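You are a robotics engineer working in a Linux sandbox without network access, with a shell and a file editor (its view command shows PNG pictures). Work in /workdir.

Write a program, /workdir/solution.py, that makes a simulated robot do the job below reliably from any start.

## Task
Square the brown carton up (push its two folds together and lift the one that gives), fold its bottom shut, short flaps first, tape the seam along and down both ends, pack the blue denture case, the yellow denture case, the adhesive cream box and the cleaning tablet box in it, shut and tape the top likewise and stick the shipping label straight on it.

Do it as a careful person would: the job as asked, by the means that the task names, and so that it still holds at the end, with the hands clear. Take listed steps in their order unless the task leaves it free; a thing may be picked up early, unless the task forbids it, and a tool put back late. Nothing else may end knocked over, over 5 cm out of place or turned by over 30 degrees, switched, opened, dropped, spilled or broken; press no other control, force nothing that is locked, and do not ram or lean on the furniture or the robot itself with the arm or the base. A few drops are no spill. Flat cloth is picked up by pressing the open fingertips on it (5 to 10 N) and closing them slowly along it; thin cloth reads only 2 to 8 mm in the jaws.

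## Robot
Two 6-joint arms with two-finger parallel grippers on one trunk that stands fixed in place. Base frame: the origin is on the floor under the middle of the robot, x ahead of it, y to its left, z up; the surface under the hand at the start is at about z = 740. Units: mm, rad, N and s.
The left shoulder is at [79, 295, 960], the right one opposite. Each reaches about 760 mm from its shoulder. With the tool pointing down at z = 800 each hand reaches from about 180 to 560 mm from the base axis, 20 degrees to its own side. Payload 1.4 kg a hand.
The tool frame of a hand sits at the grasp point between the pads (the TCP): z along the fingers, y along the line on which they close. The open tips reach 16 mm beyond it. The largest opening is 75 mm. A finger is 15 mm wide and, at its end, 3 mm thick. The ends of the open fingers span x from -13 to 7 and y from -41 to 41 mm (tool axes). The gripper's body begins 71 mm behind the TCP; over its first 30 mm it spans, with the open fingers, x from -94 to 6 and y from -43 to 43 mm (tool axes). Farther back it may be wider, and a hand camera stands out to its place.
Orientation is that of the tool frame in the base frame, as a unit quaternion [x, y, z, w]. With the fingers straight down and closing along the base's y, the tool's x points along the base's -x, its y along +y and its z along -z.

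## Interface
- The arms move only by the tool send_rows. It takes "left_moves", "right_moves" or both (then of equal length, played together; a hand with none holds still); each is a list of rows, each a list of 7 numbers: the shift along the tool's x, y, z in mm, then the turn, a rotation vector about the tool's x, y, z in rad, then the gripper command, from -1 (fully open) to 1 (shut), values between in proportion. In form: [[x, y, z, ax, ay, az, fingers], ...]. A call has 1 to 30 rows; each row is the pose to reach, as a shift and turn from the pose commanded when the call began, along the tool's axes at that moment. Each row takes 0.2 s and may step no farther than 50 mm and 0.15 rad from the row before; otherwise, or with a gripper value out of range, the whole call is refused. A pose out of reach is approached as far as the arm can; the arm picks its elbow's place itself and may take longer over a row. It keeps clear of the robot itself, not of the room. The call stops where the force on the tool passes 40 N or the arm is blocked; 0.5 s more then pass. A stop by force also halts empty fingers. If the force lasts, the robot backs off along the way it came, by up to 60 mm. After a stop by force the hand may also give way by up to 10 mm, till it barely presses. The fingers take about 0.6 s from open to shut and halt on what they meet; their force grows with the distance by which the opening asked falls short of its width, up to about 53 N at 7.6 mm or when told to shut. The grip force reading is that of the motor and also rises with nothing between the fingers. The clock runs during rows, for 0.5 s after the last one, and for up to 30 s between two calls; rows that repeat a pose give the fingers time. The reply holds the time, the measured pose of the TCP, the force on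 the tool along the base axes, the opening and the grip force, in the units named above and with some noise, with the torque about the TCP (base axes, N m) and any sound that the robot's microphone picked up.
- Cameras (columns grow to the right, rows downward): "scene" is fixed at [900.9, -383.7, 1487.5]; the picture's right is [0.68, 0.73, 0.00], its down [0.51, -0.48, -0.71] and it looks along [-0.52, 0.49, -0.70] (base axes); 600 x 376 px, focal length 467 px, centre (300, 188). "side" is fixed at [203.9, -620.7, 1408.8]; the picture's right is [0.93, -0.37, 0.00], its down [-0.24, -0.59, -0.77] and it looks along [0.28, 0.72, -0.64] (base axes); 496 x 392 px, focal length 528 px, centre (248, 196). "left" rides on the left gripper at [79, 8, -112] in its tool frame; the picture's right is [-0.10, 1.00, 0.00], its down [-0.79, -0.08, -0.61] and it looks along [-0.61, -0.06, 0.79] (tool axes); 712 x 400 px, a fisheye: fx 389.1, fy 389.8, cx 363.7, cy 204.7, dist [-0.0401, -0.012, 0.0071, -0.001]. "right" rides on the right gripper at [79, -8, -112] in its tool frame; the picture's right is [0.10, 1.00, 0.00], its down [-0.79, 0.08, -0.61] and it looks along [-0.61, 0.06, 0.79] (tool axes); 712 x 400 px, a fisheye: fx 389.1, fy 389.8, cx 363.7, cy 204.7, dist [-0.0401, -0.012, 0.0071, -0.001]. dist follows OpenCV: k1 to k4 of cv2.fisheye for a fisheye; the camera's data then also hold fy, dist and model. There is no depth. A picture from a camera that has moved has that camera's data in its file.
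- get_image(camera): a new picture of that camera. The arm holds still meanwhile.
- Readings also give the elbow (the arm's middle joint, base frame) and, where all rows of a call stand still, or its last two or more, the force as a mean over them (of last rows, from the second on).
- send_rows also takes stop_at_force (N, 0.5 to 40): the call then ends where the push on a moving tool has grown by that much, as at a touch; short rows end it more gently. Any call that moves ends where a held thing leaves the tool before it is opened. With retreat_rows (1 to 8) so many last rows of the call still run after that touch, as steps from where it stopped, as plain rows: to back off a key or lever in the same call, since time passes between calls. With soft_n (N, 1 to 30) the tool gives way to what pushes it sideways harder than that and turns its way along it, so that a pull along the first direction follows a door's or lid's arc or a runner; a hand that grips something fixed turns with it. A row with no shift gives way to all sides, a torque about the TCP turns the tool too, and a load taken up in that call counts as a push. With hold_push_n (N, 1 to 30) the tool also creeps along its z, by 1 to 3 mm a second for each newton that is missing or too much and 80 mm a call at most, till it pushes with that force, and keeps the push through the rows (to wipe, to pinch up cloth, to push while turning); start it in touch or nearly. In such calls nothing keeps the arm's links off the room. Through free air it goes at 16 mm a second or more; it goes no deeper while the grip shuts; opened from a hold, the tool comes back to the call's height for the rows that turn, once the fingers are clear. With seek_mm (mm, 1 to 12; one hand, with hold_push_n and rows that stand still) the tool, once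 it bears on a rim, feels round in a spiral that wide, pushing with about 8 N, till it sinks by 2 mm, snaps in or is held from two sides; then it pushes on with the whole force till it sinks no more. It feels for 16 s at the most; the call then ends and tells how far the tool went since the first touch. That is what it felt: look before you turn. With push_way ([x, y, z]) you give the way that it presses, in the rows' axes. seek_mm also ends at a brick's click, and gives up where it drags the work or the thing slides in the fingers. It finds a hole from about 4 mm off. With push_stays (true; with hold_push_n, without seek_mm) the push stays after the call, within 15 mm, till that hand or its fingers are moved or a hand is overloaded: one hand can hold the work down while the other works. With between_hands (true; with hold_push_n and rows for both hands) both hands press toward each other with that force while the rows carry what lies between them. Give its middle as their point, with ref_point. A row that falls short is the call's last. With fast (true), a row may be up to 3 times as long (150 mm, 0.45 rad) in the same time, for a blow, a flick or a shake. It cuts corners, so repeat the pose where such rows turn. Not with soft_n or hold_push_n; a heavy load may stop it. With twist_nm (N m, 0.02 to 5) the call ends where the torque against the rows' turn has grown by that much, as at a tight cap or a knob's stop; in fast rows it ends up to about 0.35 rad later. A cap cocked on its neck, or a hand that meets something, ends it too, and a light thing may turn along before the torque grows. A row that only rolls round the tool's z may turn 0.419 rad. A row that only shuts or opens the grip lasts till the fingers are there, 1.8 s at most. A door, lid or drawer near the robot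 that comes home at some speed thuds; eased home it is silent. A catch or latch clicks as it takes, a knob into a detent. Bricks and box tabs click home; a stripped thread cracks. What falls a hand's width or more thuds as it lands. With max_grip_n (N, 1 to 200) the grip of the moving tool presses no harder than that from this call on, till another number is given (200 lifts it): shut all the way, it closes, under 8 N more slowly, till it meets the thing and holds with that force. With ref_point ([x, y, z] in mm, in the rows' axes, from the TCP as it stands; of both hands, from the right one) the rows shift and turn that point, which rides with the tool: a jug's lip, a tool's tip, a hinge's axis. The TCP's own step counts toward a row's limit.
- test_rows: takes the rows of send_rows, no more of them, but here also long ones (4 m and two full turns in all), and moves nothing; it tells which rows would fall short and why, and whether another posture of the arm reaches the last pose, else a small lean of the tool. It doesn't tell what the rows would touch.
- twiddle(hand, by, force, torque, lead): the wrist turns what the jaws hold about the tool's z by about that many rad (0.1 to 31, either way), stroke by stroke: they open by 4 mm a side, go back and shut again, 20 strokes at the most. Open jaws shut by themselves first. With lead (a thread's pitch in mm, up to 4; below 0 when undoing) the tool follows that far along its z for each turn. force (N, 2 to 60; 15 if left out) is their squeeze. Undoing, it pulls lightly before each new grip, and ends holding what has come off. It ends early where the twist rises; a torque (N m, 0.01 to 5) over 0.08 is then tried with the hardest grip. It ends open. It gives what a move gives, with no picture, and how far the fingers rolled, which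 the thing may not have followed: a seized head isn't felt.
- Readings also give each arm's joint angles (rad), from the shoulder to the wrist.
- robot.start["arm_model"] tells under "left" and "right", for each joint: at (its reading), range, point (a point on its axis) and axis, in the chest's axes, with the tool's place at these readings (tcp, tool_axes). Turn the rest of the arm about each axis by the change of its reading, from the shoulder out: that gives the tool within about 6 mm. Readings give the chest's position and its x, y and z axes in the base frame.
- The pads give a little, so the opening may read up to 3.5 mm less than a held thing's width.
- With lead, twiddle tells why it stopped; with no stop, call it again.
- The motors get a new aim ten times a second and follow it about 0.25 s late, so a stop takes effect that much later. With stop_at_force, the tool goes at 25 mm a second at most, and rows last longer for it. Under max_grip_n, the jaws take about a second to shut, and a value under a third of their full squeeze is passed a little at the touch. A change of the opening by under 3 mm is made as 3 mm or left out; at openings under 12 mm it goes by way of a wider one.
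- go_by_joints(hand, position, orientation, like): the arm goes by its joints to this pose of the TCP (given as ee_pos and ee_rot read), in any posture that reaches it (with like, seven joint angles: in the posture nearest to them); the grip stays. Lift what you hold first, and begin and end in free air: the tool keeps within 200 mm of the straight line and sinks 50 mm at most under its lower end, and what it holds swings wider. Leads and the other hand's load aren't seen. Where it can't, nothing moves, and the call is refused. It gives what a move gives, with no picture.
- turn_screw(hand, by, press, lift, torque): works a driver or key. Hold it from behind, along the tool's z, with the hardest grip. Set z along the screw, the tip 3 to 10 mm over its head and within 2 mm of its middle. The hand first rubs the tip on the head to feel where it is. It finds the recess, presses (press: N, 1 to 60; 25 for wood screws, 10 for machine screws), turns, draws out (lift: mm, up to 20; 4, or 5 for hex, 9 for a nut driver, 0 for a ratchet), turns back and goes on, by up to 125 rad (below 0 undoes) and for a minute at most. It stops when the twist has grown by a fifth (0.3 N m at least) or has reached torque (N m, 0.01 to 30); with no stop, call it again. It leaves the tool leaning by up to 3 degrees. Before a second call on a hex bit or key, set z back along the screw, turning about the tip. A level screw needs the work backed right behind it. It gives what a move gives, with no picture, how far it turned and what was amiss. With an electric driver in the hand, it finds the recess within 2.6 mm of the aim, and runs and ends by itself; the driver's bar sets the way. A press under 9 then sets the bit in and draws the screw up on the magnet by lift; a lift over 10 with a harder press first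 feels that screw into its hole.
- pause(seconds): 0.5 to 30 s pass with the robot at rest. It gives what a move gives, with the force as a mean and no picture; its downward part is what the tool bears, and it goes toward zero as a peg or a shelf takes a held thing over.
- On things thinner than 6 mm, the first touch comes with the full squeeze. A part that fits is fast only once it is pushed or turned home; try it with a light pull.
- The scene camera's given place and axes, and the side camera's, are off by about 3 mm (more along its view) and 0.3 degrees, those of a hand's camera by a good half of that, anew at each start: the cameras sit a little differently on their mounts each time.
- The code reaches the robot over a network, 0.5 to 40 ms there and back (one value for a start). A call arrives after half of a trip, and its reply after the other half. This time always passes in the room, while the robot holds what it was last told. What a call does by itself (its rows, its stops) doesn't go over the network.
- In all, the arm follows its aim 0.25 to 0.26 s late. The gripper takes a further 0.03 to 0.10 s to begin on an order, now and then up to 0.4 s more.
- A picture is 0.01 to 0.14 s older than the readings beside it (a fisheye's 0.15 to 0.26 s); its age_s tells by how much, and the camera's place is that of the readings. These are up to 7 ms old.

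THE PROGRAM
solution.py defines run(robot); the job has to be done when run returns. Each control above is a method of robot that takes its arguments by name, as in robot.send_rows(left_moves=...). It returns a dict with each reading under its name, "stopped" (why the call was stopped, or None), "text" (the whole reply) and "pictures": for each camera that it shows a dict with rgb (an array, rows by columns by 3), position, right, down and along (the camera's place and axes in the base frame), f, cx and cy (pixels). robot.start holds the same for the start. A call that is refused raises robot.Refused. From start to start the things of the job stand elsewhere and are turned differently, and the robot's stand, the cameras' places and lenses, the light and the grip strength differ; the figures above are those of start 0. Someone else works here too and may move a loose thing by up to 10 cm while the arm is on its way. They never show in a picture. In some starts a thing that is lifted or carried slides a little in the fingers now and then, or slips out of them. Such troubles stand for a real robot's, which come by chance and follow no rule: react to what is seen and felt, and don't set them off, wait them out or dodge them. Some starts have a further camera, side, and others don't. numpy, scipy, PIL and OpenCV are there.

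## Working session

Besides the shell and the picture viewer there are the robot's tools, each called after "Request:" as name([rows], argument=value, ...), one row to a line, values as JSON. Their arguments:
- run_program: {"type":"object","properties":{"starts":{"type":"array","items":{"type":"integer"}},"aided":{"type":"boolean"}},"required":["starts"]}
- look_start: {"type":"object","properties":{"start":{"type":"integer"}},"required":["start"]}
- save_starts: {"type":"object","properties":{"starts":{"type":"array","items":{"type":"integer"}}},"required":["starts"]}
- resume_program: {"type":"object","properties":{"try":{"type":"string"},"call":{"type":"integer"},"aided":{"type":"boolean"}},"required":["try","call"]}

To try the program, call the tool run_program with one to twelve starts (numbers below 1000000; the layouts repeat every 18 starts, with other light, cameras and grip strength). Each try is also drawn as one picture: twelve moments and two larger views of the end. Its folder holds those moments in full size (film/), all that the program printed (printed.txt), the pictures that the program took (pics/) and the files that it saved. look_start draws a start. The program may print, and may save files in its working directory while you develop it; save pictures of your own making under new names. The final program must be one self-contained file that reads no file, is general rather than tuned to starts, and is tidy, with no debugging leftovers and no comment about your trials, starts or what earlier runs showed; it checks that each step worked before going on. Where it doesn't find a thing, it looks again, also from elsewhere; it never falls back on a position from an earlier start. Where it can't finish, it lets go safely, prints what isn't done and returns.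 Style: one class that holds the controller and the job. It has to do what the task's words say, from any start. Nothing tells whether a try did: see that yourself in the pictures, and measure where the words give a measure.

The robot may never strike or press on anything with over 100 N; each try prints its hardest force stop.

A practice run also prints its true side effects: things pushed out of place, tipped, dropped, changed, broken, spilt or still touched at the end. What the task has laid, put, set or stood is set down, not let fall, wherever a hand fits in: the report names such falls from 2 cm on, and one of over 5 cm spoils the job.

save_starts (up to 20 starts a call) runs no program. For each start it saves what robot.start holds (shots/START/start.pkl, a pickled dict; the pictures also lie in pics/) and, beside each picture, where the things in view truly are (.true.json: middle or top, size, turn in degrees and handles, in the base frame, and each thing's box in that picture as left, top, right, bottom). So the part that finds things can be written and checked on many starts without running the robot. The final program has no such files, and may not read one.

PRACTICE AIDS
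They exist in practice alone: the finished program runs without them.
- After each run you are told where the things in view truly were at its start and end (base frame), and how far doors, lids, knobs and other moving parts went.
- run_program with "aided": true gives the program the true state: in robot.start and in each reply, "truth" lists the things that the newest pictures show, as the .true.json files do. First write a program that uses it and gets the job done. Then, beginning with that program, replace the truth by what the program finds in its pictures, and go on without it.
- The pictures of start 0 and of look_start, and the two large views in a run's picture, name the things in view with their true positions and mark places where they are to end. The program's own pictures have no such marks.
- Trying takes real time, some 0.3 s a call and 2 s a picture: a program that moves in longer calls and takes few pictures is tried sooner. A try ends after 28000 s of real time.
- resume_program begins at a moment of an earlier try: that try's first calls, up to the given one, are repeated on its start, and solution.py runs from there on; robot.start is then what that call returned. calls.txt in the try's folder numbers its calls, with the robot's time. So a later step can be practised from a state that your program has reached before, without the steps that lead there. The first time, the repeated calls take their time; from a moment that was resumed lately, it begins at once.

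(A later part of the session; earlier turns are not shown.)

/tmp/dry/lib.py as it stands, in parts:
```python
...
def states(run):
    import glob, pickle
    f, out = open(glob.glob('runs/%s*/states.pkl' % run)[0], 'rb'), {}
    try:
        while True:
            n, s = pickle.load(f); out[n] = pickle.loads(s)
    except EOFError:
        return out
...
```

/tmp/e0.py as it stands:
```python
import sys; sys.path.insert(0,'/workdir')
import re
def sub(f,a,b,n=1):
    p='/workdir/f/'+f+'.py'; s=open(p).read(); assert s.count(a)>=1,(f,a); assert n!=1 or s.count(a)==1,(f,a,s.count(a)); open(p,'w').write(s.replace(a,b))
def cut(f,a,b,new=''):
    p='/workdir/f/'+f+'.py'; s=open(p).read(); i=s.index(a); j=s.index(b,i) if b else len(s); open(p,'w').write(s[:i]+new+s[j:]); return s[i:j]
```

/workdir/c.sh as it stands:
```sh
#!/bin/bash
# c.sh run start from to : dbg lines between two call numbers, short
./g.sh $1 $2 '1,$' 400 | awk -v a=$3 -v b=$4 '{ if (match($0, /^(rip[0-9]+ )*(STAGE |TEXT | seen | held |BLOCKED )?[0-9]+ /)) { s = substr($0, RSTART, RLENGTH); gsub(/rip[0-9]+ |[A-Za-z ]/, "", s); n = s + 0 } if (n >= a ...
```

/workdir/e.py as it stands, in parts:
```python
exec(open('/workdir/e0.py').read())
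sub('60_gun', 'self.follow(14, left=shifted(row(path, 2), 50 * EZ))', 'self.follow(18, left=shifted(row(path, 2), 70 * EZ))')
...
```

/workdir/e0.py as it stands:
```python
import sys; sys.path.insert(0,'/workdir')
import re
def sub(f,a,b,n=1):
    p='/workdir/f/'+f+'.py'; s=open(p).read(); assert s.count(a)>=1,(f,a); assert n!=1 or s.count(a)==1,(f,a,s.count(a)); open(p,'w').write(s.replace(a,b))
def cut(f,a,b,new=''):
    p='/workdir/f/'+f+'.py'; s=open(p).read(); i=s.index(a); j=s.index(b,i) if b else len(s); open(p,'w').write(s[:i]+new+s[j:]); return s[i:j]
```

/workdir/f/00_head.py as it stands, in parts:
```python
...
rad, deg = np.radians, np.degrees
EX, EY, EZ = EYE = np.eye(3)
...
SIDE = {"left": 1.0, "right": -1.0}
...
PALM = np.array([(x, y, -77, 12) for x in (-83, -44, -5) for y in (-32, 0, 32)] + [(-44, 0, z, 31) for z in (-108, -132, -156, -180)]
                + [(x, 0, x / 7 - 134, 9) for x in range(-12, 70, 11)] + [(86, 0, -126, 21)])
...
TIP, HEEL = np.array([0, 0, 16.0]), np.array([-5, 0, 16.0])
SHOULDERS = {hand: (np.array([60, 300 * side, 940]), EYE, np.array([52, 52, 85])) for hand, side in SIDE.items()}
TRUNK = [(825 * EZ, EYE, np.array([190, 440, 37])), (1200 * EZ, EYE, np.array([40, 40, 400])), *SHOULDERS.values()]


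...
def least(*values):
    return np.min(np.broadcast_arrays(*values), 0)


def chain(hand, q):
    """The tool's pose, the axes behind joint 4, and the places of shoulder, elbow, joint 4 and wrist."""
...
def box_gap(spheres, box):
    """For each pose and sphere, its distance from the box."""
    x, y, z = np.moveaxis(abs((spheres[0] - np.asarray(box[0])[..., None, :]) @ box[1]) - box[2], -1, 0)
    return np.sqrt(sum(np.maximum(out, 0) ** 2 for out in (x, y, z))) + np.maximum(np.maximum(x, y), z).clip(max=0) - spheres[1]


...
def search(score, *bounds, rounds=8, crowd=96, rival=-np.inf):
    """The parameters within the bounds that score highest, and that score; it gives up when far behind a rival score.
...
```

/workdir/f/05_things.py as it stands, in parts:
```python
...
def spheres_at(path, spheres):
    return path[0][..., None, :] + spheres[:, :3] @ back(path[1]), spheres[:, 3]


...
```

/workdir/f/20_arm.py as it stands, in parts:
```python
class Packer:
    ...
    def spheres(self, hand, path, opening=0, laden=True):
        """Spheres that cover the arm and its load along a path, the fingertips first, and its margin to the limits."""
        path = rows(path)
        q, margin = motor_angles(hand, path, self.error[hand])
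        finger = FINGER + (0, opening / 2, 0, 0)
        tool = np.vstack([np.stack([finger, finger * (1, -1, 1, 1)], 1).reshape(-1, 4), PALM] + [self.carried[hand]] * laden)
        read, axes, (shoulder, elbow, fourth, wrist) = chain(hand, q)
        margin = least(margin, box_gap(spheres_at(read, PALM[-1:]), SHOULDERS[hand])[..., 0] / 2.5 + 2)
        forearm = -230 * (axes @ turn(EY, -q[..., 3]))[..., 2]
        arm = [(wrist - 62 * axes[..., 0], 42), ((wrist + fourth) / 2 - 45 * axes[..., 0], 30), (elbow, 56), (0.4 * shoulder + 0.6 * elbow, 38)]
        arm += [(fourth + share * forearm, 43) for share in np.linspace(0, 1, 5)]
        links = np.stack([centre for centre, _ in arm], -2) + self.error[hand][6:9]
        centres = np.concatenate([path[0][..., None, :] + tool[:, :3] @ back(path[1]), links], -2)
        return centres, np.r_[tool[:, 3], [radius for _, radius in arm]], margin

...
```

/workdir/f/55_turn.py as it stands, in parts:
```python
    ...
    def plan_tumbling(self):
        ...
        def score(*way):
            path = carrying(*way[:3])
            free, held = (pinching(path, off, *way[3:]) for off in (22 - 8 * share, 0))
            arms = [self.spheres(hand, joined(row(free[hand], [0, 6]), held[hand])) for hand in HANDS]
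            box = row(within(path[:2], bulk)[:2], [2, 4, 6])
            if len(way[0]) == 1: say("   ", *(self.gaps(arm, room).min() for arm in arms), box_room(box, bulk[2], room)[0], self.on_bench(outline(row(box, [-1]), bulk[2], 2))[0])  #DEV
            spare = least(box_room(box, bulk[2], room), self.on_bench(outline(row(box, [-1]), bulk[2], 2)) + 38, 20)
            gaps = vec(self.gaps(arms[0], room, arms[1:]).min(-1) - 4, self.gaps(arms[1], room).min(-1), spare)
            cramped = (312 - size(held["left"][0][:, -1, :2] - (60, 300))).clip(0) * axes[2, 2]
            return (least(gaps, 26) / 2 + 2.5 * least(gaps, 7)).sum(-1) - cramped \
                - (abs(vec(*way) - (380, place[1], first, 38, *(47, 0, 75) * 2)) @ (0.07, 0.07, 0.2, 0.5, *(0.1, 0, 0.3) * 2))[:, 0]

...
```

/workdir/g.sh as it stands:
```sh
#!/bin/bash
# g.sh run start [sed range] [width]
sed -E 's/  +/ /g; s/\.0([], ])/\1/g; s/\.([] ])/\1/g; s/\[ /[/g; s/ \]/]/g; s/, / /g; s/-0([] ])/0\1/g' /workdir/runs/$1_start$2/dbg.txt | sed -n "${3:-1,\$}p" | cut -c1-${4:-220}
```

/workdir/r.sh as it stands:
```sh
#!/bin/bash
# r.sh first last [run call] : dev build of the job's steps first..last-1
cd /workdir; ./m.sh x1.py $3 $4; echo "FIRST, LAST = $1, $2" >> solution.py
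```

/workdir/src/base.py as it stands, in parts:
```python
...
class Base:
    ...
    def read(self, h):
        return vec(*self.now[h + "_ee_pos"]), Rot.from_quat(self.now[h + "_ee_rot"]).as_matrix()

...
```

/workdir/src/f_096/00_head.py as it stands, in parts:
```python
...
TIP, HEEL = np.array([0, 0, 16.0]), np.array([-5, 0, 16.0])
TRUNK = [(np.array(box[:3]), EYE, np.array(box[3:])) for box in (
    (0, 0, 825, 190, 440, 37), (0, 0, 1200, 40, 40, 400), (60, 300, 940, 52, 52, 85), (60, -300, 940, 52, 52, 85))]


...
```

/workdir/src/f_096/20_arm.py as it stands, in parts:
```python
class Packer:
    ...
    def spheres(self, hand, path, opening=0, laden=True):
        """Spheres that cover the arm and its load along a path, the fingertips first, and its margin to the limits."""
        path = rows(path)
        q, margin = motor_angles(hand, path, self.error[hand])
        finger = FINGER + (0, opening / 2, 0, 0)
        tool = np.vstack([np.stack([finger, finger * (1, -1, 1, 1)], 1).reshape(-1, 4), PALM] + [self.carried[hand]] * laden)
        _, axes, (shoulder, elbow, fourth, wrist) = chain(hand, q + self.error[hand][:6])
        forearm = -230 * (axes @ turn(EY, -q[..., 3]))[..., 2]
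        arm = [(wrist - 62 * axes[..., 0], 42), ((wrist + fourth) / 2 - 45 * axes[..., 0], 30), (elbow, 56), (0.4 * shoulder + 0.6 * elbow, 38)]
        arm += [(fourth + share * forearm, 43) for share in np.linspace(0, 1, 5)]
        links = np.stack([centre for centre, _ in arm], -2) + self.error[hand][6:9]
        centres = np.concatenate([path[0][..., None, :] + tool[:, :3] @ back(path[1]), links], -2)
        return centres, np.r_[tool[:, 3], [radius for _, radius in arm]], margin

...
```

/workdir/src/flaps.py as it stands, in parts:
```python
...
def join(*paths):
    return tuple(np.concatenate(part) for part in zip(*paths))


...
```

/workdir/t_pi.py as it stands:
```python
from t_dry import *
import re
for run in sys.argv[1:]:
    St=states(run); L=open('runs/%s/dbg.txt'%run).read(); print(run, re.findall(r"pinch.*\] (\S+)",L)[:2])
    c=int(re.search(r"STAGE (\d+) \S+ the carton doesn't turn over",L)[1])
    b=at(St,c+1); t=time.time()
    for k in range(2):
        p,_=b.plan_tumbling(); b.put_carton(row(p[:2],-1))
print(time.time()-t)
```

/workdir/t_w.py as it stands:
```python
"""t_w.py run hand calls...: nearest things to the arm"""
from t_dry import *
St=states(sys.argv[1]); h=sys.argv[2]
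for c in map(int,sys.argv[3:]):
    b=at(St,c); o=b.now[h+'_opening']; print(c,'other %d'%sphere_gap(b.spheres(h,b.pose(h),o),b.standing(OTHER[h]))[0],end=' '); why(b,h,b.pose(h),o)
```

```bash
cd /workdir && cat > e1.py <<'E'
exec(open('/workdir/e0.py').read())
sub('20_arm','''        read, axes, (shoulder, elbow, fourth, wrist) = chain(hand, q)
        margin = least(margin, box_gap(spheres_at(read, PALM[-1:]), SHOULDERS[hand])[..., 0] / 2.5 + 2)
''','''        _, axes, (shoulder, elbow, fourth, wrist) = chain(hand, q + self.error[hand][:6])
''')
sub('00_head','''SHOULDERS = {hand: (np.array([60, 300 * side, 940]), EYE, np.array([52, 52, 85])) for hand, side in SIDE.items()}
TRUNK = [(825 * EZ, EYE, np.array([190, 440, 37])), (1200 * EZ, EYE, np.array([40, 40, 400])), *SHOULDERS.values()]
''','''TRUNK = [(np.array(box[:3]), EYE, np.array(box[3:])) for box in (
    (0, 0, 825, 190, 440, 37), (0, 0, 1200, 40, 40, 400), (60, 300, 940, 61, 52, 85), (60, -300, 940, 61, 52, 85))]
''')
sub('55_turn','arms[1:]).min(-1) - 4,','arms[1:]).min(-1),')
E
python3 e1.py; ./r.sh 0 11 >/dev/null; python3 t_pi.py 096_start174 096_start156 091_start102 091_start138; ./c.sh 096 146 91 300 170 | grep -v "^hoist\|^watch"
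```

```text
096_start174 ['25.8', '-6.2']
pinch 34.6 [387.1 239.5  10.8  33.9  30.6 172.4  28.   37.3 100.3  72.2] 49.4
    11.9 27.6 10.7 -1.0
pinch 10.8 [354.9 238.4  16.   31.3  30.  153.1  57.4  41.1 109.1  72.1] 73.7
    25.8 27.4 23.0 -7.0
096_start156 ['24.3', '1.5']
pinch 22.8 [387.6 259.7  11.9  36.8  31.  166.9  28.6  41.4 104.2  68.3] 53.8
    18.2 26.2 10.2 10.6
pinch 11.9 [353.6 230.8  18.3  28.3  30.2 153.2  60.   42.8 107.9  72.3] 71.1
    26.1 27.2 21.9 -13.7
091_start102 ['-21.3', '-21.4']
pinch 30.9 [393.9 224.7  16.5  33.9  30.2 177.7  29.3  38.1 101.8  69. ] 49.1
    8.8 26.1 9.1 -10.9
pinch 16.5 [354.3 230.8  16.8  31.4  30.5 153.5  58.5  39.3 107.5  73.6] 74.7
    26.1 26.5 19.2 -18.6
091_start138 ['-13.1', '-12.3']
pinch 31.9 [387.  240.8  10.7  36.   30.4 173.   28.4  30.1 102.   68.3] 49.0
    7.9 27.0 13.5 -11.2
pinch 10.7 [362.4 240.7  13.8  31.4  31.7 153.6  54.3  42.2 109.   74.6] 74.8
    25.5 29.3 25.9 -11.6
4.120102405548096
 seen 91 label q92 [0.9 1.4 1.5]
 seen 91 gun q98 [0.5 5.8 0.6]
 seen 91 blue d q99 [-1.6 2.9 -0.9]
 seen 91 yellow q98 [-0.8 2.7 0.7]
 seen 91 cleani q89 [-1.1 3 0]
 seen 91 adhesi q99 [-0.5 1.5 0]
 seen 91 carton q100 [352 45 746] -102 err [-1 4 0] [0 0 0] shear -88 +0 flaps [0 0 0 0] [0 0 0 0]
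STAGE 91 146s the carton doesn't come square
squaring [13.5 19.9 -3.8 35.2 9.3 -29.9 10.2 19.8] 2.4
 seen 98 carton q94 [352 45 746] -102 err [-1 3 0] [0 0 0] shear -88 +0 flaps [0 0 0 0] [0 0 0 0]
own [4.8 3] [5.4 12.2]
raised 1.3 1.7 [-1.8 0.6 1.3] [1 -1.1 1.7]
113 2 8 N gap 324.4 lw=2 [324 126 815] -101 t1 |l [-15 156 5] e [-3 -2 1] 0 F [0 -7 0] |r [3 -168 7] e [-3 -6 -4] 2 F [0 12 -1]
114 2 10 N gap 325.4 lw=2 [330 127 815] -100 t1 |l [-11 159 4] e [-24 -6 0] 6 F [3 -10 -3] |r [12 -165 8] e [-1 0 -3] 1 F [-1 11 4]
115 14 10 N gap 324.9 lw=2 [332 133 823] -100 t4 |l [-11 159 5] e [-24 -6 0] 6 F [3 -10 -4] |r [16 -163 36] e [3 -2 -4] 1 F [-1 12 1]
116 18 15 N gap 323.8 lw=2 [333 135 826] -99 t6 |l [-11 159 5] e [-25 -6 1] 6 F [3 -14 -4] |r [17 -162 46] e [3 -3 -4] 1 F [-2 18 -1]
117 21 17 N gap 322.6 lw=2 [333 137 828] -99 t7 |l [-11 158 6] e [-25 -7 1] 6 F [3 -16 -4] |r [17 -160 54] e [3 -4 -2] 1 F [-2 21 -2]
118 24 20 N gap 322.2 lw=2 [333 139 830] -100 t9 |l [-11 158 6] e [-25 -7 1] 6 F [3 -19 -4] |r [16 -158 63] e [3 -5 0] 1 F [-2 25 -2]
119 27 23 N gap 321.7 lw=2 [334 141 832] -99 t10 |l [-11 158 6] e [-25 -7 2] 6 F [3 -22 -4] |r [17 -156 71] e [4 -6 1] 1 F [-3 29 -5]
120 28 26 N gap 321.2 lw=2 [334 142 833] -100 t11 |l [-12 158 6] e [-26 -7 1] 6 F [3 -25 -4] |r [16 -155 74] e [2 -6 2] 1 F [-3 32 -4]
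TEXT 121 stopped in row 1 (right hand): the arm was blocked (hand on something outside); the commanded pose is now the measured one
123 28 29 N gap 320.9 lw=2 [328 125 813] -100 t0 |l [-10 160 6] e [0 1 0] 0 F [0 1 0] |r [17 -152 78] e [0 0 0] 0 F [0 0 -1]
124 40 8 N gap 244.3 lw=2 [328 106 814] -105 t0 |l [2 131 15] e [-11 -34 11] 8 F [0 -2 -1] |r [20 -91 115] e [6 41 19] 9 F [0 1 -1]
 seen 132 carton q95 [351 27 746] -105 err [-3 4 0] [0 0 -1] shear -88 +0 flaps [0 0 0 0] [0 0 0 0]
STAGE 132 197s the carton doesn't come square
squaring [1.7 17.8 -6.6 41.9 10.1 -30.2 3 15.2] 1.4
 seen 139 carton q94 [351 27 746] -105 err [-1 4 0] [0 0 0] shear -88 +0 flaps [0 0 0 0] [0 0 0 0]
own [7.9 1.5] [8.7 12]
raised 1.4 0.2 [-0.7 -1.1 1.4] [1.8 -0.6 2.2]
154 2 8 N gap 324.3 lw=2 [331 113 814] -103 t0 |l [-32 158 5] e [-3 2 1] 1 F [1 -7 -1] |r [14 -163 9] e [5 -2 -1] 2 F [-2 12 -2]
155 2 10 N gap 324.2 lw=2 [348 122 814] -108 t0 |l [-11 169 5] e [-13 4 0] 3 F [2 -10 -3] |r [7 -155 9] e [6 10 -1] 2 F [-1 12 0]
156 14 10 N gap 325 lw=2 [349 129 822] -109 t4 |l [-11 169 5] e [-12 4 1] 3 F [2 -10 -3] |r [3 -154 37] e [1 6 -2] 1 F [-1 12 -1]
157 18 15 N gap 323.6 lw=2 [350 131 824] -109 t6 |l [-11 168 5] e [-13 3 1] 3 F [2 -15 -4] |r [4 -152 46] e [2 6 -2] 1 F [-1 17 -3]
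158 21 17 N gap 323.4 lw=2 [350 132 826] -109 t7 |l [-11 169 5] e [-12 4 1] 3 F [2 -17 -4] |r [3 -151 52] e [1 5 -3] 1 F [-2 20 -3]
159 24 20 N gap 322.4 lw=2 [350 134 827] -109 t8 |l [-11 168 5] e [-12 3 1] 3 F [2 -19 -4] |r [2 -150 58] e [0 3 -4] 1 F [-2 23 -3]
160 27 23 N gap 322.1 lw=2 [351 137 830] -110 t10 |l [-11 168 5] e [-13 3 0] 3 F [2 -22 -4] |r [0 -148 67] e [-2 2 -1] 1 F [-2 26 -3]
TEXT 161 stopped in row 1 (right hand): the arm was blocked (hand on something outside); the commanded pose is now the measured one
163 28 26 N gap 322.6 lw=2 [346 122 813] -110 t0 |l [-9 170 5] e [0 0 0] 0 F [0 1 1] |r [6 -145 73] e [0 0 0] 0 F [0 1 -2]
164 32 11 N gap 217.1 lw=2 [336 93 813] -111 t0 |l [-8 117 21] e [-9 -48 17] 11 F [0 -1 -1] |r [18 -82 105] e [16 62 26] 14 F [0 1 0]
 seen 172 carton q95 [350 13 746] -111 err [-2 4 0] [0 0 0] shear -88 +0 flaps [0 0 0 0] [0 0 0 0]
STAGE 172 236s the carton doesn't come square
squaring [16.6 13.9 -8.1 63.8 10.4 -27.9 3 14.2] -2.5
 seen 179 carton q95 [350 13 746] -111 err [-1 4 0] [0 0 0] shear -88 +0 flaps [0 0 0 0] [0 0 0 0]
own [5.7 2.2] [10 11.6]
raised 2.4 7.5 [-0.7 -0.7 0.9] [5.7 1.3 6.5]
194 2 8 N gap 246.9 lw=2 [318 68 817] -109 t2 |l [-27 123 14] e [-11 -35 8] 7 F [0 -1 0] |r [50 -111 30] e [19 47 13] 11 F [-1 1 1]
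195 2 10 N gap 213 lw=2 [318 67 813] -110 t0 |l [2 113 18] e [-15 -52 12] 11 F [0 0 -1] |r [43 -94 47] e [26 71 31] 16 F [0 0 0]
196 14 10 N gap 217.3 lw=2 [318 67 813] -110 t0 |l [2 112 17] e [-15 -53 12] 11 F [0 0 0] |r [41 -94 74] e [24 67 28] 15 F [0 1 -1]
197 18 15 N gap 185.8 lw=2 [318 67 813] -110 t0 |l [-3 89 27] e [-19 -76 22] 16 F [0 -1 0] |r [39 -84 80] e [23 74 25] 16 F [0 1 0]
198 60 3 N gap 237.9 lw=2 [324 75 814] -110 t0 |l [5 125 12] e [-11 -40 6] 8 F [1 3 -1] |r [23 -75 138] e [6 20 5] 5 F [0 0 0]
 seen 206 carton q96 [345 1 746] -110 err [-2 4 0] [0 0 0] shear -88 +0 flaps [0 0 0 0] [0 0 0 0]
STAGE 206 272s the carton doesn't come square
squaring [14.5 13 -8 53.1 10.2 -29.4 3 15.2] -6.8
 seen 213 carton q94 [345 1 746] -110 err [-1 3 0] [0 0 0] shear -88 +0 flaps [0 0 0 0] [0 0 0 0]
own [6.6 2.7] [9 13.3]
raised 1.5 2 [2.8 -0.3 1.5] [-0.4 0.3 2]
228 2 8 N gap 325.4 lw=2 [331 91 815] -110 t1 |l [-16 162 5] e [0 3 1] 0 F [0 -8 -1] |r [26 -161 10] e [-1 -4 -1] 2 F [0 11 1]
229 2 10 N gap 323.7 lw=2 [351 97 815] -115 t1 |l [7 170 5] e [-8 5 0] 2 F [1 -10 -2] |r [21 -153 12] e [6 11 0] 2 F [-1 10 2]
230 14 10 N gap 324.3 lw=2 [353 103 823] -115 t4 |l [7 170 4] e [-7 5 0] 1 F [1 -10 -2] |r [18 -152 40] e [4 9 0] 2 F [-1 11 0]
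231 18 15 N gap 322.4 lw=8 [353 102 822] -115 t3 |l [7 170 6] e [-7 5 1] 1 F [1 -15 -3] |r [17 -149 51] e [2 9 1] 2 F [-1 16 -2]
232 21 17 N gap 317.5 lw=23 [351 97 815] -115 t1 |l [7 170 5] e [-8 5 0] 1 F [1 -17 -3] |r [19 -142 62] e [4 14 6] 3 F [-1 18 -3]
233 32 11 N gap 308.8 lw=37 [351 96 815] -114 t1 |l [7 170 5] e [-7 5 0] 2 F [1 -12 -3] |r [21 -126 90] e [7 17 9] 4 F [-1 13 -4]
234 50 6 N gap 283.4 lw=61 [351 94 815] -114 t1 |l [8 171 5] e [-7 6 0] 2 F [1 -7 -3] |r [21 -84 128] e [7 31 14] 7 F [0 5 -2]
235 60 3 N gap 277.6 lw=66 [350 96 815] -115 t1 |l [8 172 4] e [-7 7 -1] 2 F [1 -5 -3] |r [16 -73 135] e [2 22 7] 5 F [0 2 0]
240 slid lw=64 [331 49 819] -118 t3 |l [24 123 13] e [3 8 -1] 2 F [-1 -7 0] |r [16 -132 129] e [1 7 2] 1 F [0 4 -5]
245 upright ltf=3 lw=117 [313 19 823] -115 t6 |l [17 101 15] e [-5 -14 1] 3 F [-1 -1 2] |r [14 -44 137] e [-1 9 -2] 2 F [0 2 -5]
249 over lw=135 [326 44 813] -116 t0 |r [17 24 106] e [3 -2 8] 1 F [-1 2 -7]
 seen 257 carton q93 [361 20 814] -117 err [-4 3 0] [0 0 0] shear 2 -1 flaps [0 0 0 0] [0 0 0 0]
STAGE 257 346s gun rest [-69.8 265.6 -41.3] 28
 seen 260 gun q93 [2.1 3.3 -0.6]
265 at gun lw=92 [-116 -350 116] t0 |l [-64 -17 -16] e [0 -1 1] 0 F [0 0 -1]
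STAGE 279 375s the carton doesn't stand on its end
284 in lw=92 t0 |r [288 80 874] e [-2 0 1] 0 F [-1 0 0]
285 hoist bbf=-47 lw=92 t2 |r [311 82 927] e [6 9 16] 4 F [0 0 -4]
286 hoist bbf=-35 [345 30 849] -121 t15 |r [344 61 956] e [1 7 7] 2 F [1 0 -3]
287 hoist bbf=-33 lw=85 [367 22 876] -120 t26 |r [377 36 984] e [0 0 0] 0 F [0 0 -2]
288 hoist bbf=-33 lw=84 [335 38 903] -119 t39 |r [364 40 1006] e [1 -3 -1] 1 F [-1 0 -1]
289 hoist bbf=-34 lw=84 [303 62 915] -118 t51 |r [351 52 1011] e [4 1 4] 1 F [-1 0 -1]
290 hoist bbf=-33 [331 41 916] -117 t63 |r [399 32 1000] e [10 2 11] 3 F [-2 0 -3]
291 hoist bbf=-21 [326 26 910] -114 |r [415 12 958] e [-14 3 -9] 4 F [0 -1 0]
292 hoist bbf=-15 lw=88 [359 11 919] -115 t102 |r [449 -8 951] e [-14 -1 12] 3 F [1 1 -4]
MOVED 294 brown carton [12 15 -10] -8 [360 240]
```

```bash
cd /workdir && cat > t_sq.py <<'E'
import re,sys,glob,numpy as np
out=[]
for f in sorted(sum((glob.glob('runs/%s_start*/dbg.txt'%r) for r in sys.argv[1:]),[])):
    T=open(f).read().split("the carton doesn't come square")[1:]
    for k,t in enumerate(T):
        t=t.split('STAGE')[0]
        m=re.findall(r'squaring \[(.*?)\]',t)
        if not m: continue
        w=[float(x) for x in m[-1].split()]
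        R=re.findall(r'\d+ (\d+) (\d+) N gap (\S+) (.*?)t(\d+) \|l \[(.*?)\] e \[(.*?)\].*?\|r \[(.*?)\] e \[(.*?)\]',t)
        if len(R)<3 or R[0][0]!='2': continue
        ra=re.search(r'raised (\S+) (\S+)',t)
        cr=next((r for r in R if (x:=re.search(r'lw=(\d+)',r[3])) and int(x[1])>4),None)
        l,el,r=[[int(float(x)) for x in R[1][i].split()] for i in (5,6,7)]
        out.append((int(cr[1]) if cr else 99,'%s %3s.%d al%3d ah%3d yw%3d L%2d/%3d R%2d/%2d raised %4s %4s gap %s z %d %2d dx %3d'%(f[5:8],f.split('/')[1][9:],k,*w[:3],*w[4:],ra[1],ra[2],R[1][2],l[2],r[2],r[0]-l[0])))
for c,s in sorted(out): print(c,s)
E
python3 t_sq.py 087 088 089 090 091 096
```

```text
15 087  36.0 al-19 ah  0 yw  0 L13/-25 R19/20 raised  2.2  1.9 gap 324.0 z 6 11 dx   3
15 087  37.0 al-13 ah  0 yw  0 L10/-27 R19/19 raised  0.1 -1.2 gap 322.7 z 6  9 dx -13
15 087  39.0 al 24 ah  0 yw  0 L10/-28 R20/20 raised -0.5  0.7 gap 325.1 z 3 11 dx   8
15 087  40.0 al -2 ah  0 yw  0 L10/-22 R19/20 raised  0.3  0.2 gap 323.8 z 4  9 dx   1
15 087  45.0 al-24 ah  0 yw  0 L12/-24 R20/20 raised -0.1  1.3 gap 324.1 z 4 11 dx   0
15 087  46.0 al  0 ah  0 yw  0 L 9/-29 R19/20 raised  0.7  0.6 gap 325.4 z 5 11 dx   4
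15 087  49.0 al  1 ah  0 yw  0 L 9/-29 R19/19 raised  0.6  0.3 gap 324.1 z 4 10 dx  -6
15 087  53.0 al-33 ah  0 yw  0 L10/-22 R17/19 raised  1.0  1.3 gap 324.7 z 4  9 dx   3
15 088  48.0 al 11 ah  5 yw-13 L 4/-29 R39/22 raised  2.4  0.9 gap 324.2 z 7 13 dx  13
15 088  51.0 al 19 ah  5 yw -7 L 4/-22 R19/20 raised  1.0  1.8 gap 325.9 z 5 11 dx  27
15 088  56.0 al 12 ah  0 yw  0 L 9/-30 R 9/20 raised  1.2  2.4 gap 325.8 z 5 11 dx  -2
15 088  57.0 al 25 ah  0 yw  0 L13/-28 R20/20 raised -0.8  0.5 gap 324.6 z 4 10 dx   6
15 088  63.0 al-21 ah  0 yw  0 L14/-25 R19/19 raised -0.5  0.6 gap 323.9 z 5 10 dx  -1
15 088  67.0 al  0 ah  0 yw  0 L 9/-30 R18/20 raised  1.0  0.9 gap 325.5 z 5 10 dx   7
15 088  71.0 al-25 ah  0 yw  0 L16/-22 R20/20 raised  1.3  2.5 gap 323.6 z 7 10 dx  -1
15 089  76.0 al -4 ah  0 yw  0 L11/-22 R19/20 raised  0.7  0.5 gap 324.7 z 4  9 dx   8
15 089  77.0 al-25 ah  0 yw  0 L12/-25 R19/19 raised -0.1  1.4 gap 324.3 z 3 11 dx   8
15 089  78.0 al 21 ah  0 yw  0 L 9/-28 R19/20 raised -0.3  1.2 gap 326.2 z 3 11 dx   2
15 089  80.0 al  0 ah  0 yw  0 L 9/-27 R19/20 raised  1.4  1.6 gap 324.7 z 4 10 dx   5
15 089  83.0 al -9 ah  0 yw  0 L21/-23 R19/20 raised  1.3  0.7 gap 323.7 z 5 10 dx   5
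15 089  84.0 al 16 ah  8 yw -9 L 3/-29 R39/23 raised  1.8  0.7 gap 324.4 z 7 12 dx  12
15 089  86.0 al  1 ah  0 yw  0 L 9/-22 R19/20 raised  0.5  2.1 gap 326.1 z 4 10 dx   4
15 089  88.0 al-27 ah  0 yw  0 L10/-23 R19/20 raised  1.3  1.1 gap 325.4 z 4 12 dx   5
15 089  89.0 al-30 ah  0 yw  0 L12/-23 R18/19 raised  2.3  1.9 gap 322.8 z 5 10 dx  -2
15 090  90.0 al-21 ah  0 yw  0 L14/-26 R21/19 raised  1.7  1.4 gap 324.4 z 6 10 dx   4
15 090  91.0 al-13 ah  0 yw  0 L13/-28 R19/20 raised  0.0 -1.2 gap 323.2 z 4 11 dx   2
15 090  93.0 al 32 ah  5 yw  4 L13/-26 R26/20 raised -0.3  0.6 gap 323.7 z 3 10 dx  -4
15 090  97.0 al  0 ah  0 yw  0 L10/-30 R20/20 raised  0.6  0.2 gap 324.8 z 4 10 dx   0
15 090  99.0 al-21 ah  0 yw  0 L15/-26 R19/20 raised  0.3  1.0 gap 324.2 z 4 10 dx  10
15 090 100.0 al -1 ah  0 yw  0 L 9/-30 R20/20 raised  0.8  2.0 gap 325.5 z 5 12 dx  -6
15 090 103.0 al  0 ah  0 yw  0 L10/-29 R19/19 raised  0.5  0.9 gap 325.5 z 4 10 dx  -6
15 090 105.0 al 12 ah 27 yw  0 L 3/-26 R20/20 raised  0.9  1.8 gap 325.5 z 5  8 dx -11
15 090 107.0 al-10 ah  0 yw  0 L26/-23 R19/19 raised  1.2  2.6 gap 323.4 z 5 10 dx -11
15 090 120.0 al 16 ah 23 yw -7 L 3/-29 R36/20 raised  1.9 -0.1 gap 324.6 z 5 11 dx  19
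15 091  93.0 al 20 ah 10 yw  0 L10/-30 R13/17 raised -0.6  1.0 gap 324.4 z 3 11 dx  10
15 091 102.0 al  0 ah 23 yw -7 L 8/-29 R31/23 raised  3.4  1.8 gap 324.0 z 7 12 dx  22
15 091 103.0 al  0 ah  0 yw  0 L10/-29 R19/20 raised -0.1  0.9 gap 324.0 z 4 11 dx -10
15 091 107.0 al  0 ah  0 yw  0 L 8/-22 R21/20 raised  1.6  2.2 gap 323.4 z 6 10 dx  -3
15 091 114.0 al  9 ah 13 yw  0 L 8/-28 R20/20 raised -0.0  1.6 gap 325.9 z 4  9 dx   8
15 091 122.0 al  0 ah  0 yw  0 L10/-23 R20/20 raised  0.1  1.6 gap 325.7 z 3 11 dx   1
15 091 124.0 al-23 ah  0 yw  0 L12/-26 R19/20 raised  2.2  0.6 gap 324.6 z 5  9 dx   8
15 091 138.0 al  0 ah 20 yw -6 L 8/-29 R32/20 raised  2.7  3.0 gap 323.8 z 6 14 dx  10
15 096 144.0 al-22 ah  0 yw  0 L12/-26 R19/19 raised  2.0  2.7 gap 323.9 z 6 11 dx   1
15 096 145.0 al -6 ah  0 yw  0 L14/-27 R19/20 raised  0.4 -1.0 gap 323.7 z 4  9 dx  -4
15 096 146.3 al 14 ah 13 yw -8 L10/-29 R 3/15 raised  1.5  2.0 gap 323.7 z 5 12 dx  14
15 096 148.0 al -1 ah  0 yw -4 L19/-22 R19/20 raised -0.1  0.9 gap 324.2 z 4 11 dx  13
15 096 152.0 al  0 ah  0 yw  0 L11/-28 R19/19 raised  1.6  0.7 gap 323.2 z 6 11 dx   8
15 096 153.0 al-18 ah  0 yw  0 L15/-24 R20/20 raised  0.3  2.0 gap 324.3 z 4 11 dx -12
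15 096 156.0 al  0 ah 23 yw -7 L 9/-29 R34/20 raised  2.3 -0.3 gap 324.0 z 6 10 dx  20
15 096 159.0 al 18 ah 26 yw  0 L 3/-24 R18/18 raised  2.2  1.5 gap 326.6 z 6  9 dx   4
17 087  38.0 al  3 ah  0 yw  0 L10/-30 R 6/20 raised  1.0  1.1 gap 325.3 z 5 10 dx  -9
17 087  43.0 al  0 ah  0 yw  0 L10/-29 R20/19 raised  0.5  0.8 gap 323.5 z 4  9 dx  13
17 091 112.0 al -2 ah  0 yw -4 L18/-25 R20/19 raised  1.3  2.4 gap 323.0 z 5 10 dx  18
17 096 147.0 al 20 ah 10 yw  0 L10/-30 R14/16 raised  0.5 -0.1 gap 324.2 z 4  8 dx   8
17 096 174.0 al -1 ah 23 yw -7 L 8/-29 R31/21 raised  3.6  1.2 gap 324.0 z 8 10 dx   2
20 089  79.0 al  0 ah  0 yw  0 L10/-29 R20/19 raised -0.3 -0.0 gap 324.6 z 4 10 dx  -2
20 091 108.0 al-21 ah  0 yw  0 L12/-26 R20/20 raised  2.7  2.0 gap 324.2 z 7 10 dx   6
20 091 115.0 al  0 ah  0 yw  0 L10/-29 R20/20 raised  0.7  0.1 gap 323.4 z 4  9 dx  -3
20 096 151.0 al  0 ah  0 yw  0 L10/-30 R19/20 raised  0.0  0.3 gap 325.5 z 4 10 dx  -1
20 096 157.1 al  0 ah  0 yw  0 L10/-30 R20/20 raised  0.9 -1.1 gap 324.5 z 4  8 dx   6
23 088  61.1 al-16 ah  0 yw  0 L 9/-22 R20/20 raised  0.5 -2.0 gap 324.1 z 3  8 dx   8
23 090  92.0 al 30 ah 23 yw-10 L 9/-30 R17/20 raised  1.3  2.3 gap 325.2 z 5 13 dx  30
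23 091  91.0 al -4 ah  0 yw  0 L14/-27 R19/19 raised -0.6 -1.0 gap 323.2 z 3  8 dx   0
26 090 102.0 al 21 ah 22 yw -7 L 3/-29 R35/23 raised  3.1  1.1 gap 324.6 z 7 10 dx  13
99 088  61.0 al  0 ah  0 yw  0 L10/-29 R20/20 raised -0.4 -0.2 gap 244.9 z 22 15 dx  -5
99 096 146.0 al 13 ah 19 yw -3 L 9/-29 R10/19 raised  1.3  1.7 gap 325.4 z 4  8 dx  23
99 096 146.1 al  1 ah 17 yw -6 L10/-30 R 3/15 raised  1.4  0.2 gap 324.2 z 5  9 dx  18
99 096 146.2 al 16 ah 13 yw -8 L10/-27 R 3/14 raised  2.4  7.5 gap 213.0 z 18 47 dx  41
99 096 157.0 al -3 ah  0 yw  0 L10/-30 R20/19 raised  0.7  0.4 gap 324.8 z 5  9 dx   4
```

```bash
cd /workdir && ./c.sh 096 174 98 174 150 | grep -v "^hoist\|^watch"; ./c.sh 096 148 925 950 170;  ./c.sh 096 147 660 690 200
```

```text
 seen 98 carton q90 [324 321 746] -59 err [3 3 0] [0 0 0] shear -88 +0 flaps [0 0 0 0] [0 0 0 0]
own [0.4 8.3] [0.2 13.6]
raised 3.6 1.2 [2.5 3.3 3.6] [-1.7 0.4 1.2]
113 2 8 N gap 325.1 lw=2 [246 365 814] -57 t0 |l [-40 158 7] e [1 0 1] 1 F [0 -6 0] |r [9 -163 11] e [6 1 1] 1 F [-1 9 0]
114 2 10 N gap 324 lw=2 [261 389 814] -65 t0 |l [-3 167 8] e [-1 2 1] 1 F [1 -9 1] |r [-1 -157 10] e [1 8 0] 2 F [-1 9 0]
115 14 10 N gap 325 lw=2 [255 392 818] -67 t2 |l [-2 168 7] e [-1 3 1] 1 F [0 -9 1] |r [-12 -157 26] e [-11 4 -13] 2 F [-1 9 1]
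116 18 15 N gap 323.2 lw=2 [256 399 823] -67 t5 |l [1 170 8] e [2 5 1] 1 F [0 -13 0] |r [-7 -152 43] e [-6 7 -6] 1 F [-1 14 0]
117 21 17 N gap 319.6 lw=19 [261 393 815] -66 t1 |l [1 170 7] e [2 5 0] 1 F [1 -15 1] |r [-1 -146 56] e [0 10 1] 2 F [0 16 -1]
118 24 20 N gap 258.1 lw=78 [276 357 818] -56 t3 |l [-20 146 14] e [-18 -19 7] 6 F [2 -14 2] |r [17 -75 142] e [19 78 80] 18 F [-1 12 -4]
119 60 3 N gap 243.3 lw=103 [294 319 813] -61 t0 |l [-12 141 10] e [-10 -24 3] 6 F [1 4 3] |r [-9 -61 144] e [-8 34 18] 7 F [-4 -3 1]
 seen 127 carton q92 [345 311 805] -61 err [4 1 0] [0 0 2] shear -28.6 +1 flaps [0 -1 1 1] [0 1 -1 -1]
STAGE 127 194s the carton doesn't come square
squaring [19.7 0 0 106.9 3 -34 40 20.9] -27.3
 seen 134 carton q90 [345 312 805] -61 err [5 2 0] [0 0 0] shear -28.6 +1 flaps [0 -1 1 0] [0 1 -1 0]
own [-5.4 10] [-6.6 9]
raised 2.7 [-0.6 -0.1 2.7]
149 62 1 N gap 278.3 lw=65 [289 327 814] -60 t0 |l [23 165 7] e [-1 0 1] 0 F [0 0 0] |r [17 -85 129] e [1 5 6] 1 F [1 2 -2]
157 slid lw=65 [344 232 819] -59 t3 |l [26 62 15] e [0 2 2] 0 F [0 -4 1] |r [24 -194 125] e [5 6 3] 1 F [-1 2 -4]
162 upright lw=113 [342 232 819] -65 t4 |l [23 57 14] e [-3 -3 1] 1 F [0 1 3] |r [15 -91 132] e [-4 17 -5] 3 F [-1 0 -3]
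166 over lw=135 [340 244 813] -66 t0 |r [21 -37 99] e [2 -9 3] 1 F [1 2 -6]
MOVED 167 brown carton [-4 -13 0] -3 [290 241]
 seen 174 carton q91 [375 251 814] -69 err [0 -1 0] [0 0 0] shear 1.8 -1 flaps [0 -1 1 1] [0 1 -1 -1]
STAGE 174 265s gun rest [21.2 260.7 -39.5] 28
926 hold btf=86 [0 -78 -1] |r [15 24 50] e [0 8 4] 2 F [-1 -3 -11]
 seen 932 carton q89 [439 19 789] 20 err [-3 0 2] [0 0 0] shear 0 +0 flaps [90 90 90 86] [0 0 0 4]
STAGE 932 1362s take gun
 seen 935 gun q94 [-2.3 1 0.5]
940 at gun btf=86 [319 -145 21] |l [-45 -15 -23] e [-1 2 0] 0 F [1 0 0]
TEXT 941 stopped in row 1 (left hand): the force on the tool passed its limit at 54 N (the readings are from after the stop); the commanded pose is now the measured one
STAGE 947 1380s tape
 seen 662 carton q92 [331 140 791] 38 err [1 -2 0] [-1 0 -1] shear 0.7 +0 flaps [0 -12 1 -15] [0 2 0 0]
 in [-53.4 -2.1 -8.8] q10
 seen 669 cleani q72 [1.6 -3.6 0.5]
 inside [-29 -31 -26] [58 25 -25] [0 0]
STAGE 669 995s cleaning tablet box
plan cleaning tablet box left -55.7
plan cleaning tablet box left -55.7
fetch left -6.7
 seen 672 cleani q94 [1.4 -3.4 0.5]
TEXT 678 the left upper arm leant on something up to 11 N
TEXT 679 the left upper arm leant on something up to 10 N
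679 at cleaning tablet box btf=-14 [330 139 748] 38 |l [-13 8 6] e [0 8 1] 2 F [2 -2 -1]
width 44.8
686 down btf=-14 [330 139 748] 38 |l [-157 -275 -29] e [2 0 -1] 0 F [0 1 2]
 item [4.2 0.9 4.7] 1
```

```bash
cd /workdir && python3 t_w.py 096_start147 left 676 678 679; python3 t_w.py 096_start148 left 940 941 943; python3 - <<'E'
from lib import *
St=states('096_start148')
for c in range(938,948):
    w=St[c]['was']; print(c,w['left_ee_pos'],w['left_contact_force'],w['left_opening'],w['left_grip_force'],w['right_contact_force'],deg(np.delete(w['left_joint angles'],2)).round(1))
import re,glob
D=[]
for f in sum((glob.glob('runs/%s_start*/dbg.txt'%r) for r in '087 088 089 090 091 096'.split()),[]):
    for t in open(f).read().split("the carton doesn't come square")[1:]:
        R=re.findall(r'\d+ (\d+) (\d+) N gap (\S+) (.*?)t(\d+) \|l',t.split('STAGE')[0])
        if len(R)<3 or R[0][0]!='2' or float(R[1][2])<300: continue
        for r in R[2:]:
            if (r[0],r[1]) not in (('18','15'),('21','17'),('24','20'),('27','23'),('28','26')): continue
            x=re.search(r'lw=(\d+)',r[3]); D.append((int(r[1]),int(x[1]) if x else 0,round(float(R[1][2])-float(r[2]),1)))
for F in (15,17,20,23,26): print(F,' '.join('%d:%.1f'%d[1:] for d in sorted(D) if d[0]==F))
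E
```

```text
676 other 173 left margin 0.5 [ 23.  88.  21.  20.  53. -27.]; label 1.3 box 0 row 0 sph 19; leaflet 1.9 box 0 row 0 sph 34; table 3.1 ; cleaning 6.6 box 0 row 0 sph 1;
678 other 171 left margin 0.2 [ 23.  89.  18.  23.  54. -27.]; label 2.5 box 0 row 0 sph 19; leaflet 4.3 box 0 row 0 sph 34; cleaning 5.9 box 0 row 0 sph 1; table 10.1 ;
679 other 174 left table 0.4 ; label 0.6 box 0 row 0 sph 19; margin 0.8 [ 23.  88.  23.  17.  53. -27.]; leaflet 1.2 box 0 row 0 sph 34; cleaning 6.0 box 0 row 0 sph 1;
940 other 185 left table 5.5 ; margin 7.7 [-14.  27. 127.  25.  88. 110.]; gun 14.1 box 0 row 0 sph 2; wall 16.1 box 0 row 0 sph 25; trunk 46.5 box 2 row 0 sph 51;
941 other 185 left gun -3.9 box 0 row 0 sph 6; table 6.1 ; margin 7.9 [-14.  27. 127.  25.  88. 110.]; wall 22.1 box 0 row 0 sph 26; trunk 46.5 box 2 row 0 sph 51;
943 other 184 left gun -2.8 box 0 row 0 sph 6; table 5.9 ; margin 7.9 [-14.  27. 127.  25.  88. 110.]; wall 22.6 box 0 row 0 sph 26; trunk 46.5 box 2 row 0 sph 51;
938 [378.4, 328.4, 803.6] [1.0, 0.3, 1.9] 55.0 0.0 [1.5, 4.3, 11.4] [-13.6  19.8 125.2  34.7  88.  110.4]
939 [380.8, 329.2, 792.1] [0.3, 0.3, 2.1] 55.0 0.1 [1.6, 4.0, 12.2] [-13.6  21.9 125.6  31.9  87.9 110.4]
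940 [381.3, 329.8, 760.8] [1.0, -0.6, 0.8] 55.0 0.2 [1.0, 3.8, 11.3] [-13.7  27.4 127.   24.9  88.  110.3]
941 [383.0, 330.8, 761.7] [0.7, -0.6, -0.4] 21.8 54.5 [0.4, -0.4, 3.1] [-13.7  27.2 127.1  24.6  88.2 110.1]
942 [382.4, 331.1, 761.7] [-0.9, 0.3, 0.2] 22.1 5.3 [-0.2, 0.6, 2.0] [-13.7  27.2 127.1  24.7  88.2 110.1]
943 [382.4, 331.1, 761.7] [-0.8, 0.1, 0.2] 22.1 5.7 [-1.5, -0.6, 2.6] [-13.7  27.2 127.1  24.7  88.2 110.1]
944 [381.3, 330.0, 778.1] [0.7, -0.4, -5.7] 21.8 51.9 [-1.1, -1.4, 2.0] [-13.7  24.5 126.1  28.9  88.  110.1]
945 [383.0, 331.1, 798.2] [0.3, -0.3, -5.9] 21.8 52.8 [-1.5, -1.2, 1.8] [-13.9  20.7 125.6  32.1  88.  110.1]
946 [380.8, 329.0, 814.3] [-1.2, -1.0, -7.5] 21.8 52.4 [-0.3, -0.5, 2.3] [-13.7  18.5 124.   36.8  87.8 110.1]
947 [381.1, 326.4, 833.0] [-0.9, 1.0, -6.9] 21.8 53.0 [-0.8, -1.5, 1.6] [-13.2  15.8 122.4  41.   87.8 110.3]
15 2:0.6 2:0.7 2:0.8 2:0.9 2:1.1 2:1.4 2:1.4 2:1.5 2:1.6 2:1.9 2:2.2 2:2.3 2:2.4 2:2.5 2:2.8 2:2.9 2:3.0 6:1.9 7:1.2 8:1.3 8:1.7 8:2.3 11:2.9 13:2.6 15:3.7 16:4.6 16:5.0 16:6.2 17:4.0 17:4.3 17:4.6 17:4.9 17:4.9 17:5.0 17:5.5 18:4.2 18:4.3 18:4.8 18:5.6 18:5.6 18:5.7 18:5.7 18:6.0 18:6.2 18:6.2 18:6.3 19:5.2 19:5.4 19:6.0 19:6.0 19:6.8 19:6.8 19:7.2 20:4.9 20:5.7 20:5.8 20:5.9 20:6.3 20:6.4 20:6.4 20:6.5 20:6.6 21:6.4 22:7.4 22:7.4 25:8.8 25:8.8
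17 2:0.8 2:1.8 2:1.8 2:1.9 2:2.1 2:2.6 2:2.8 2:2.8 2:3.0 2:3.1 2:3.1 2:4.2 15:5.8 19:4.4 22:7.2 23:6.2 23:8.1 24:8.1 26:8.7 26:10.1 26:10.2 27:9.9 27:11.0 27:11.4 29:10.9 31:14.9 34:14.2 35:16.1
20 2:1.8 2:3.0 2:3.2 2:3.4 2:3.5 2:4.4 2:5.5 18:6.5 25:10.5 26:12.2 26:13.3 51:31.0 78:65.9
23 2:2.1 2:3.7 2:4.7 2:5.3 32:15.2 41:24.9 71:63.0
26 2:1.6 2:4.2 2:4.6 117:129.0
```

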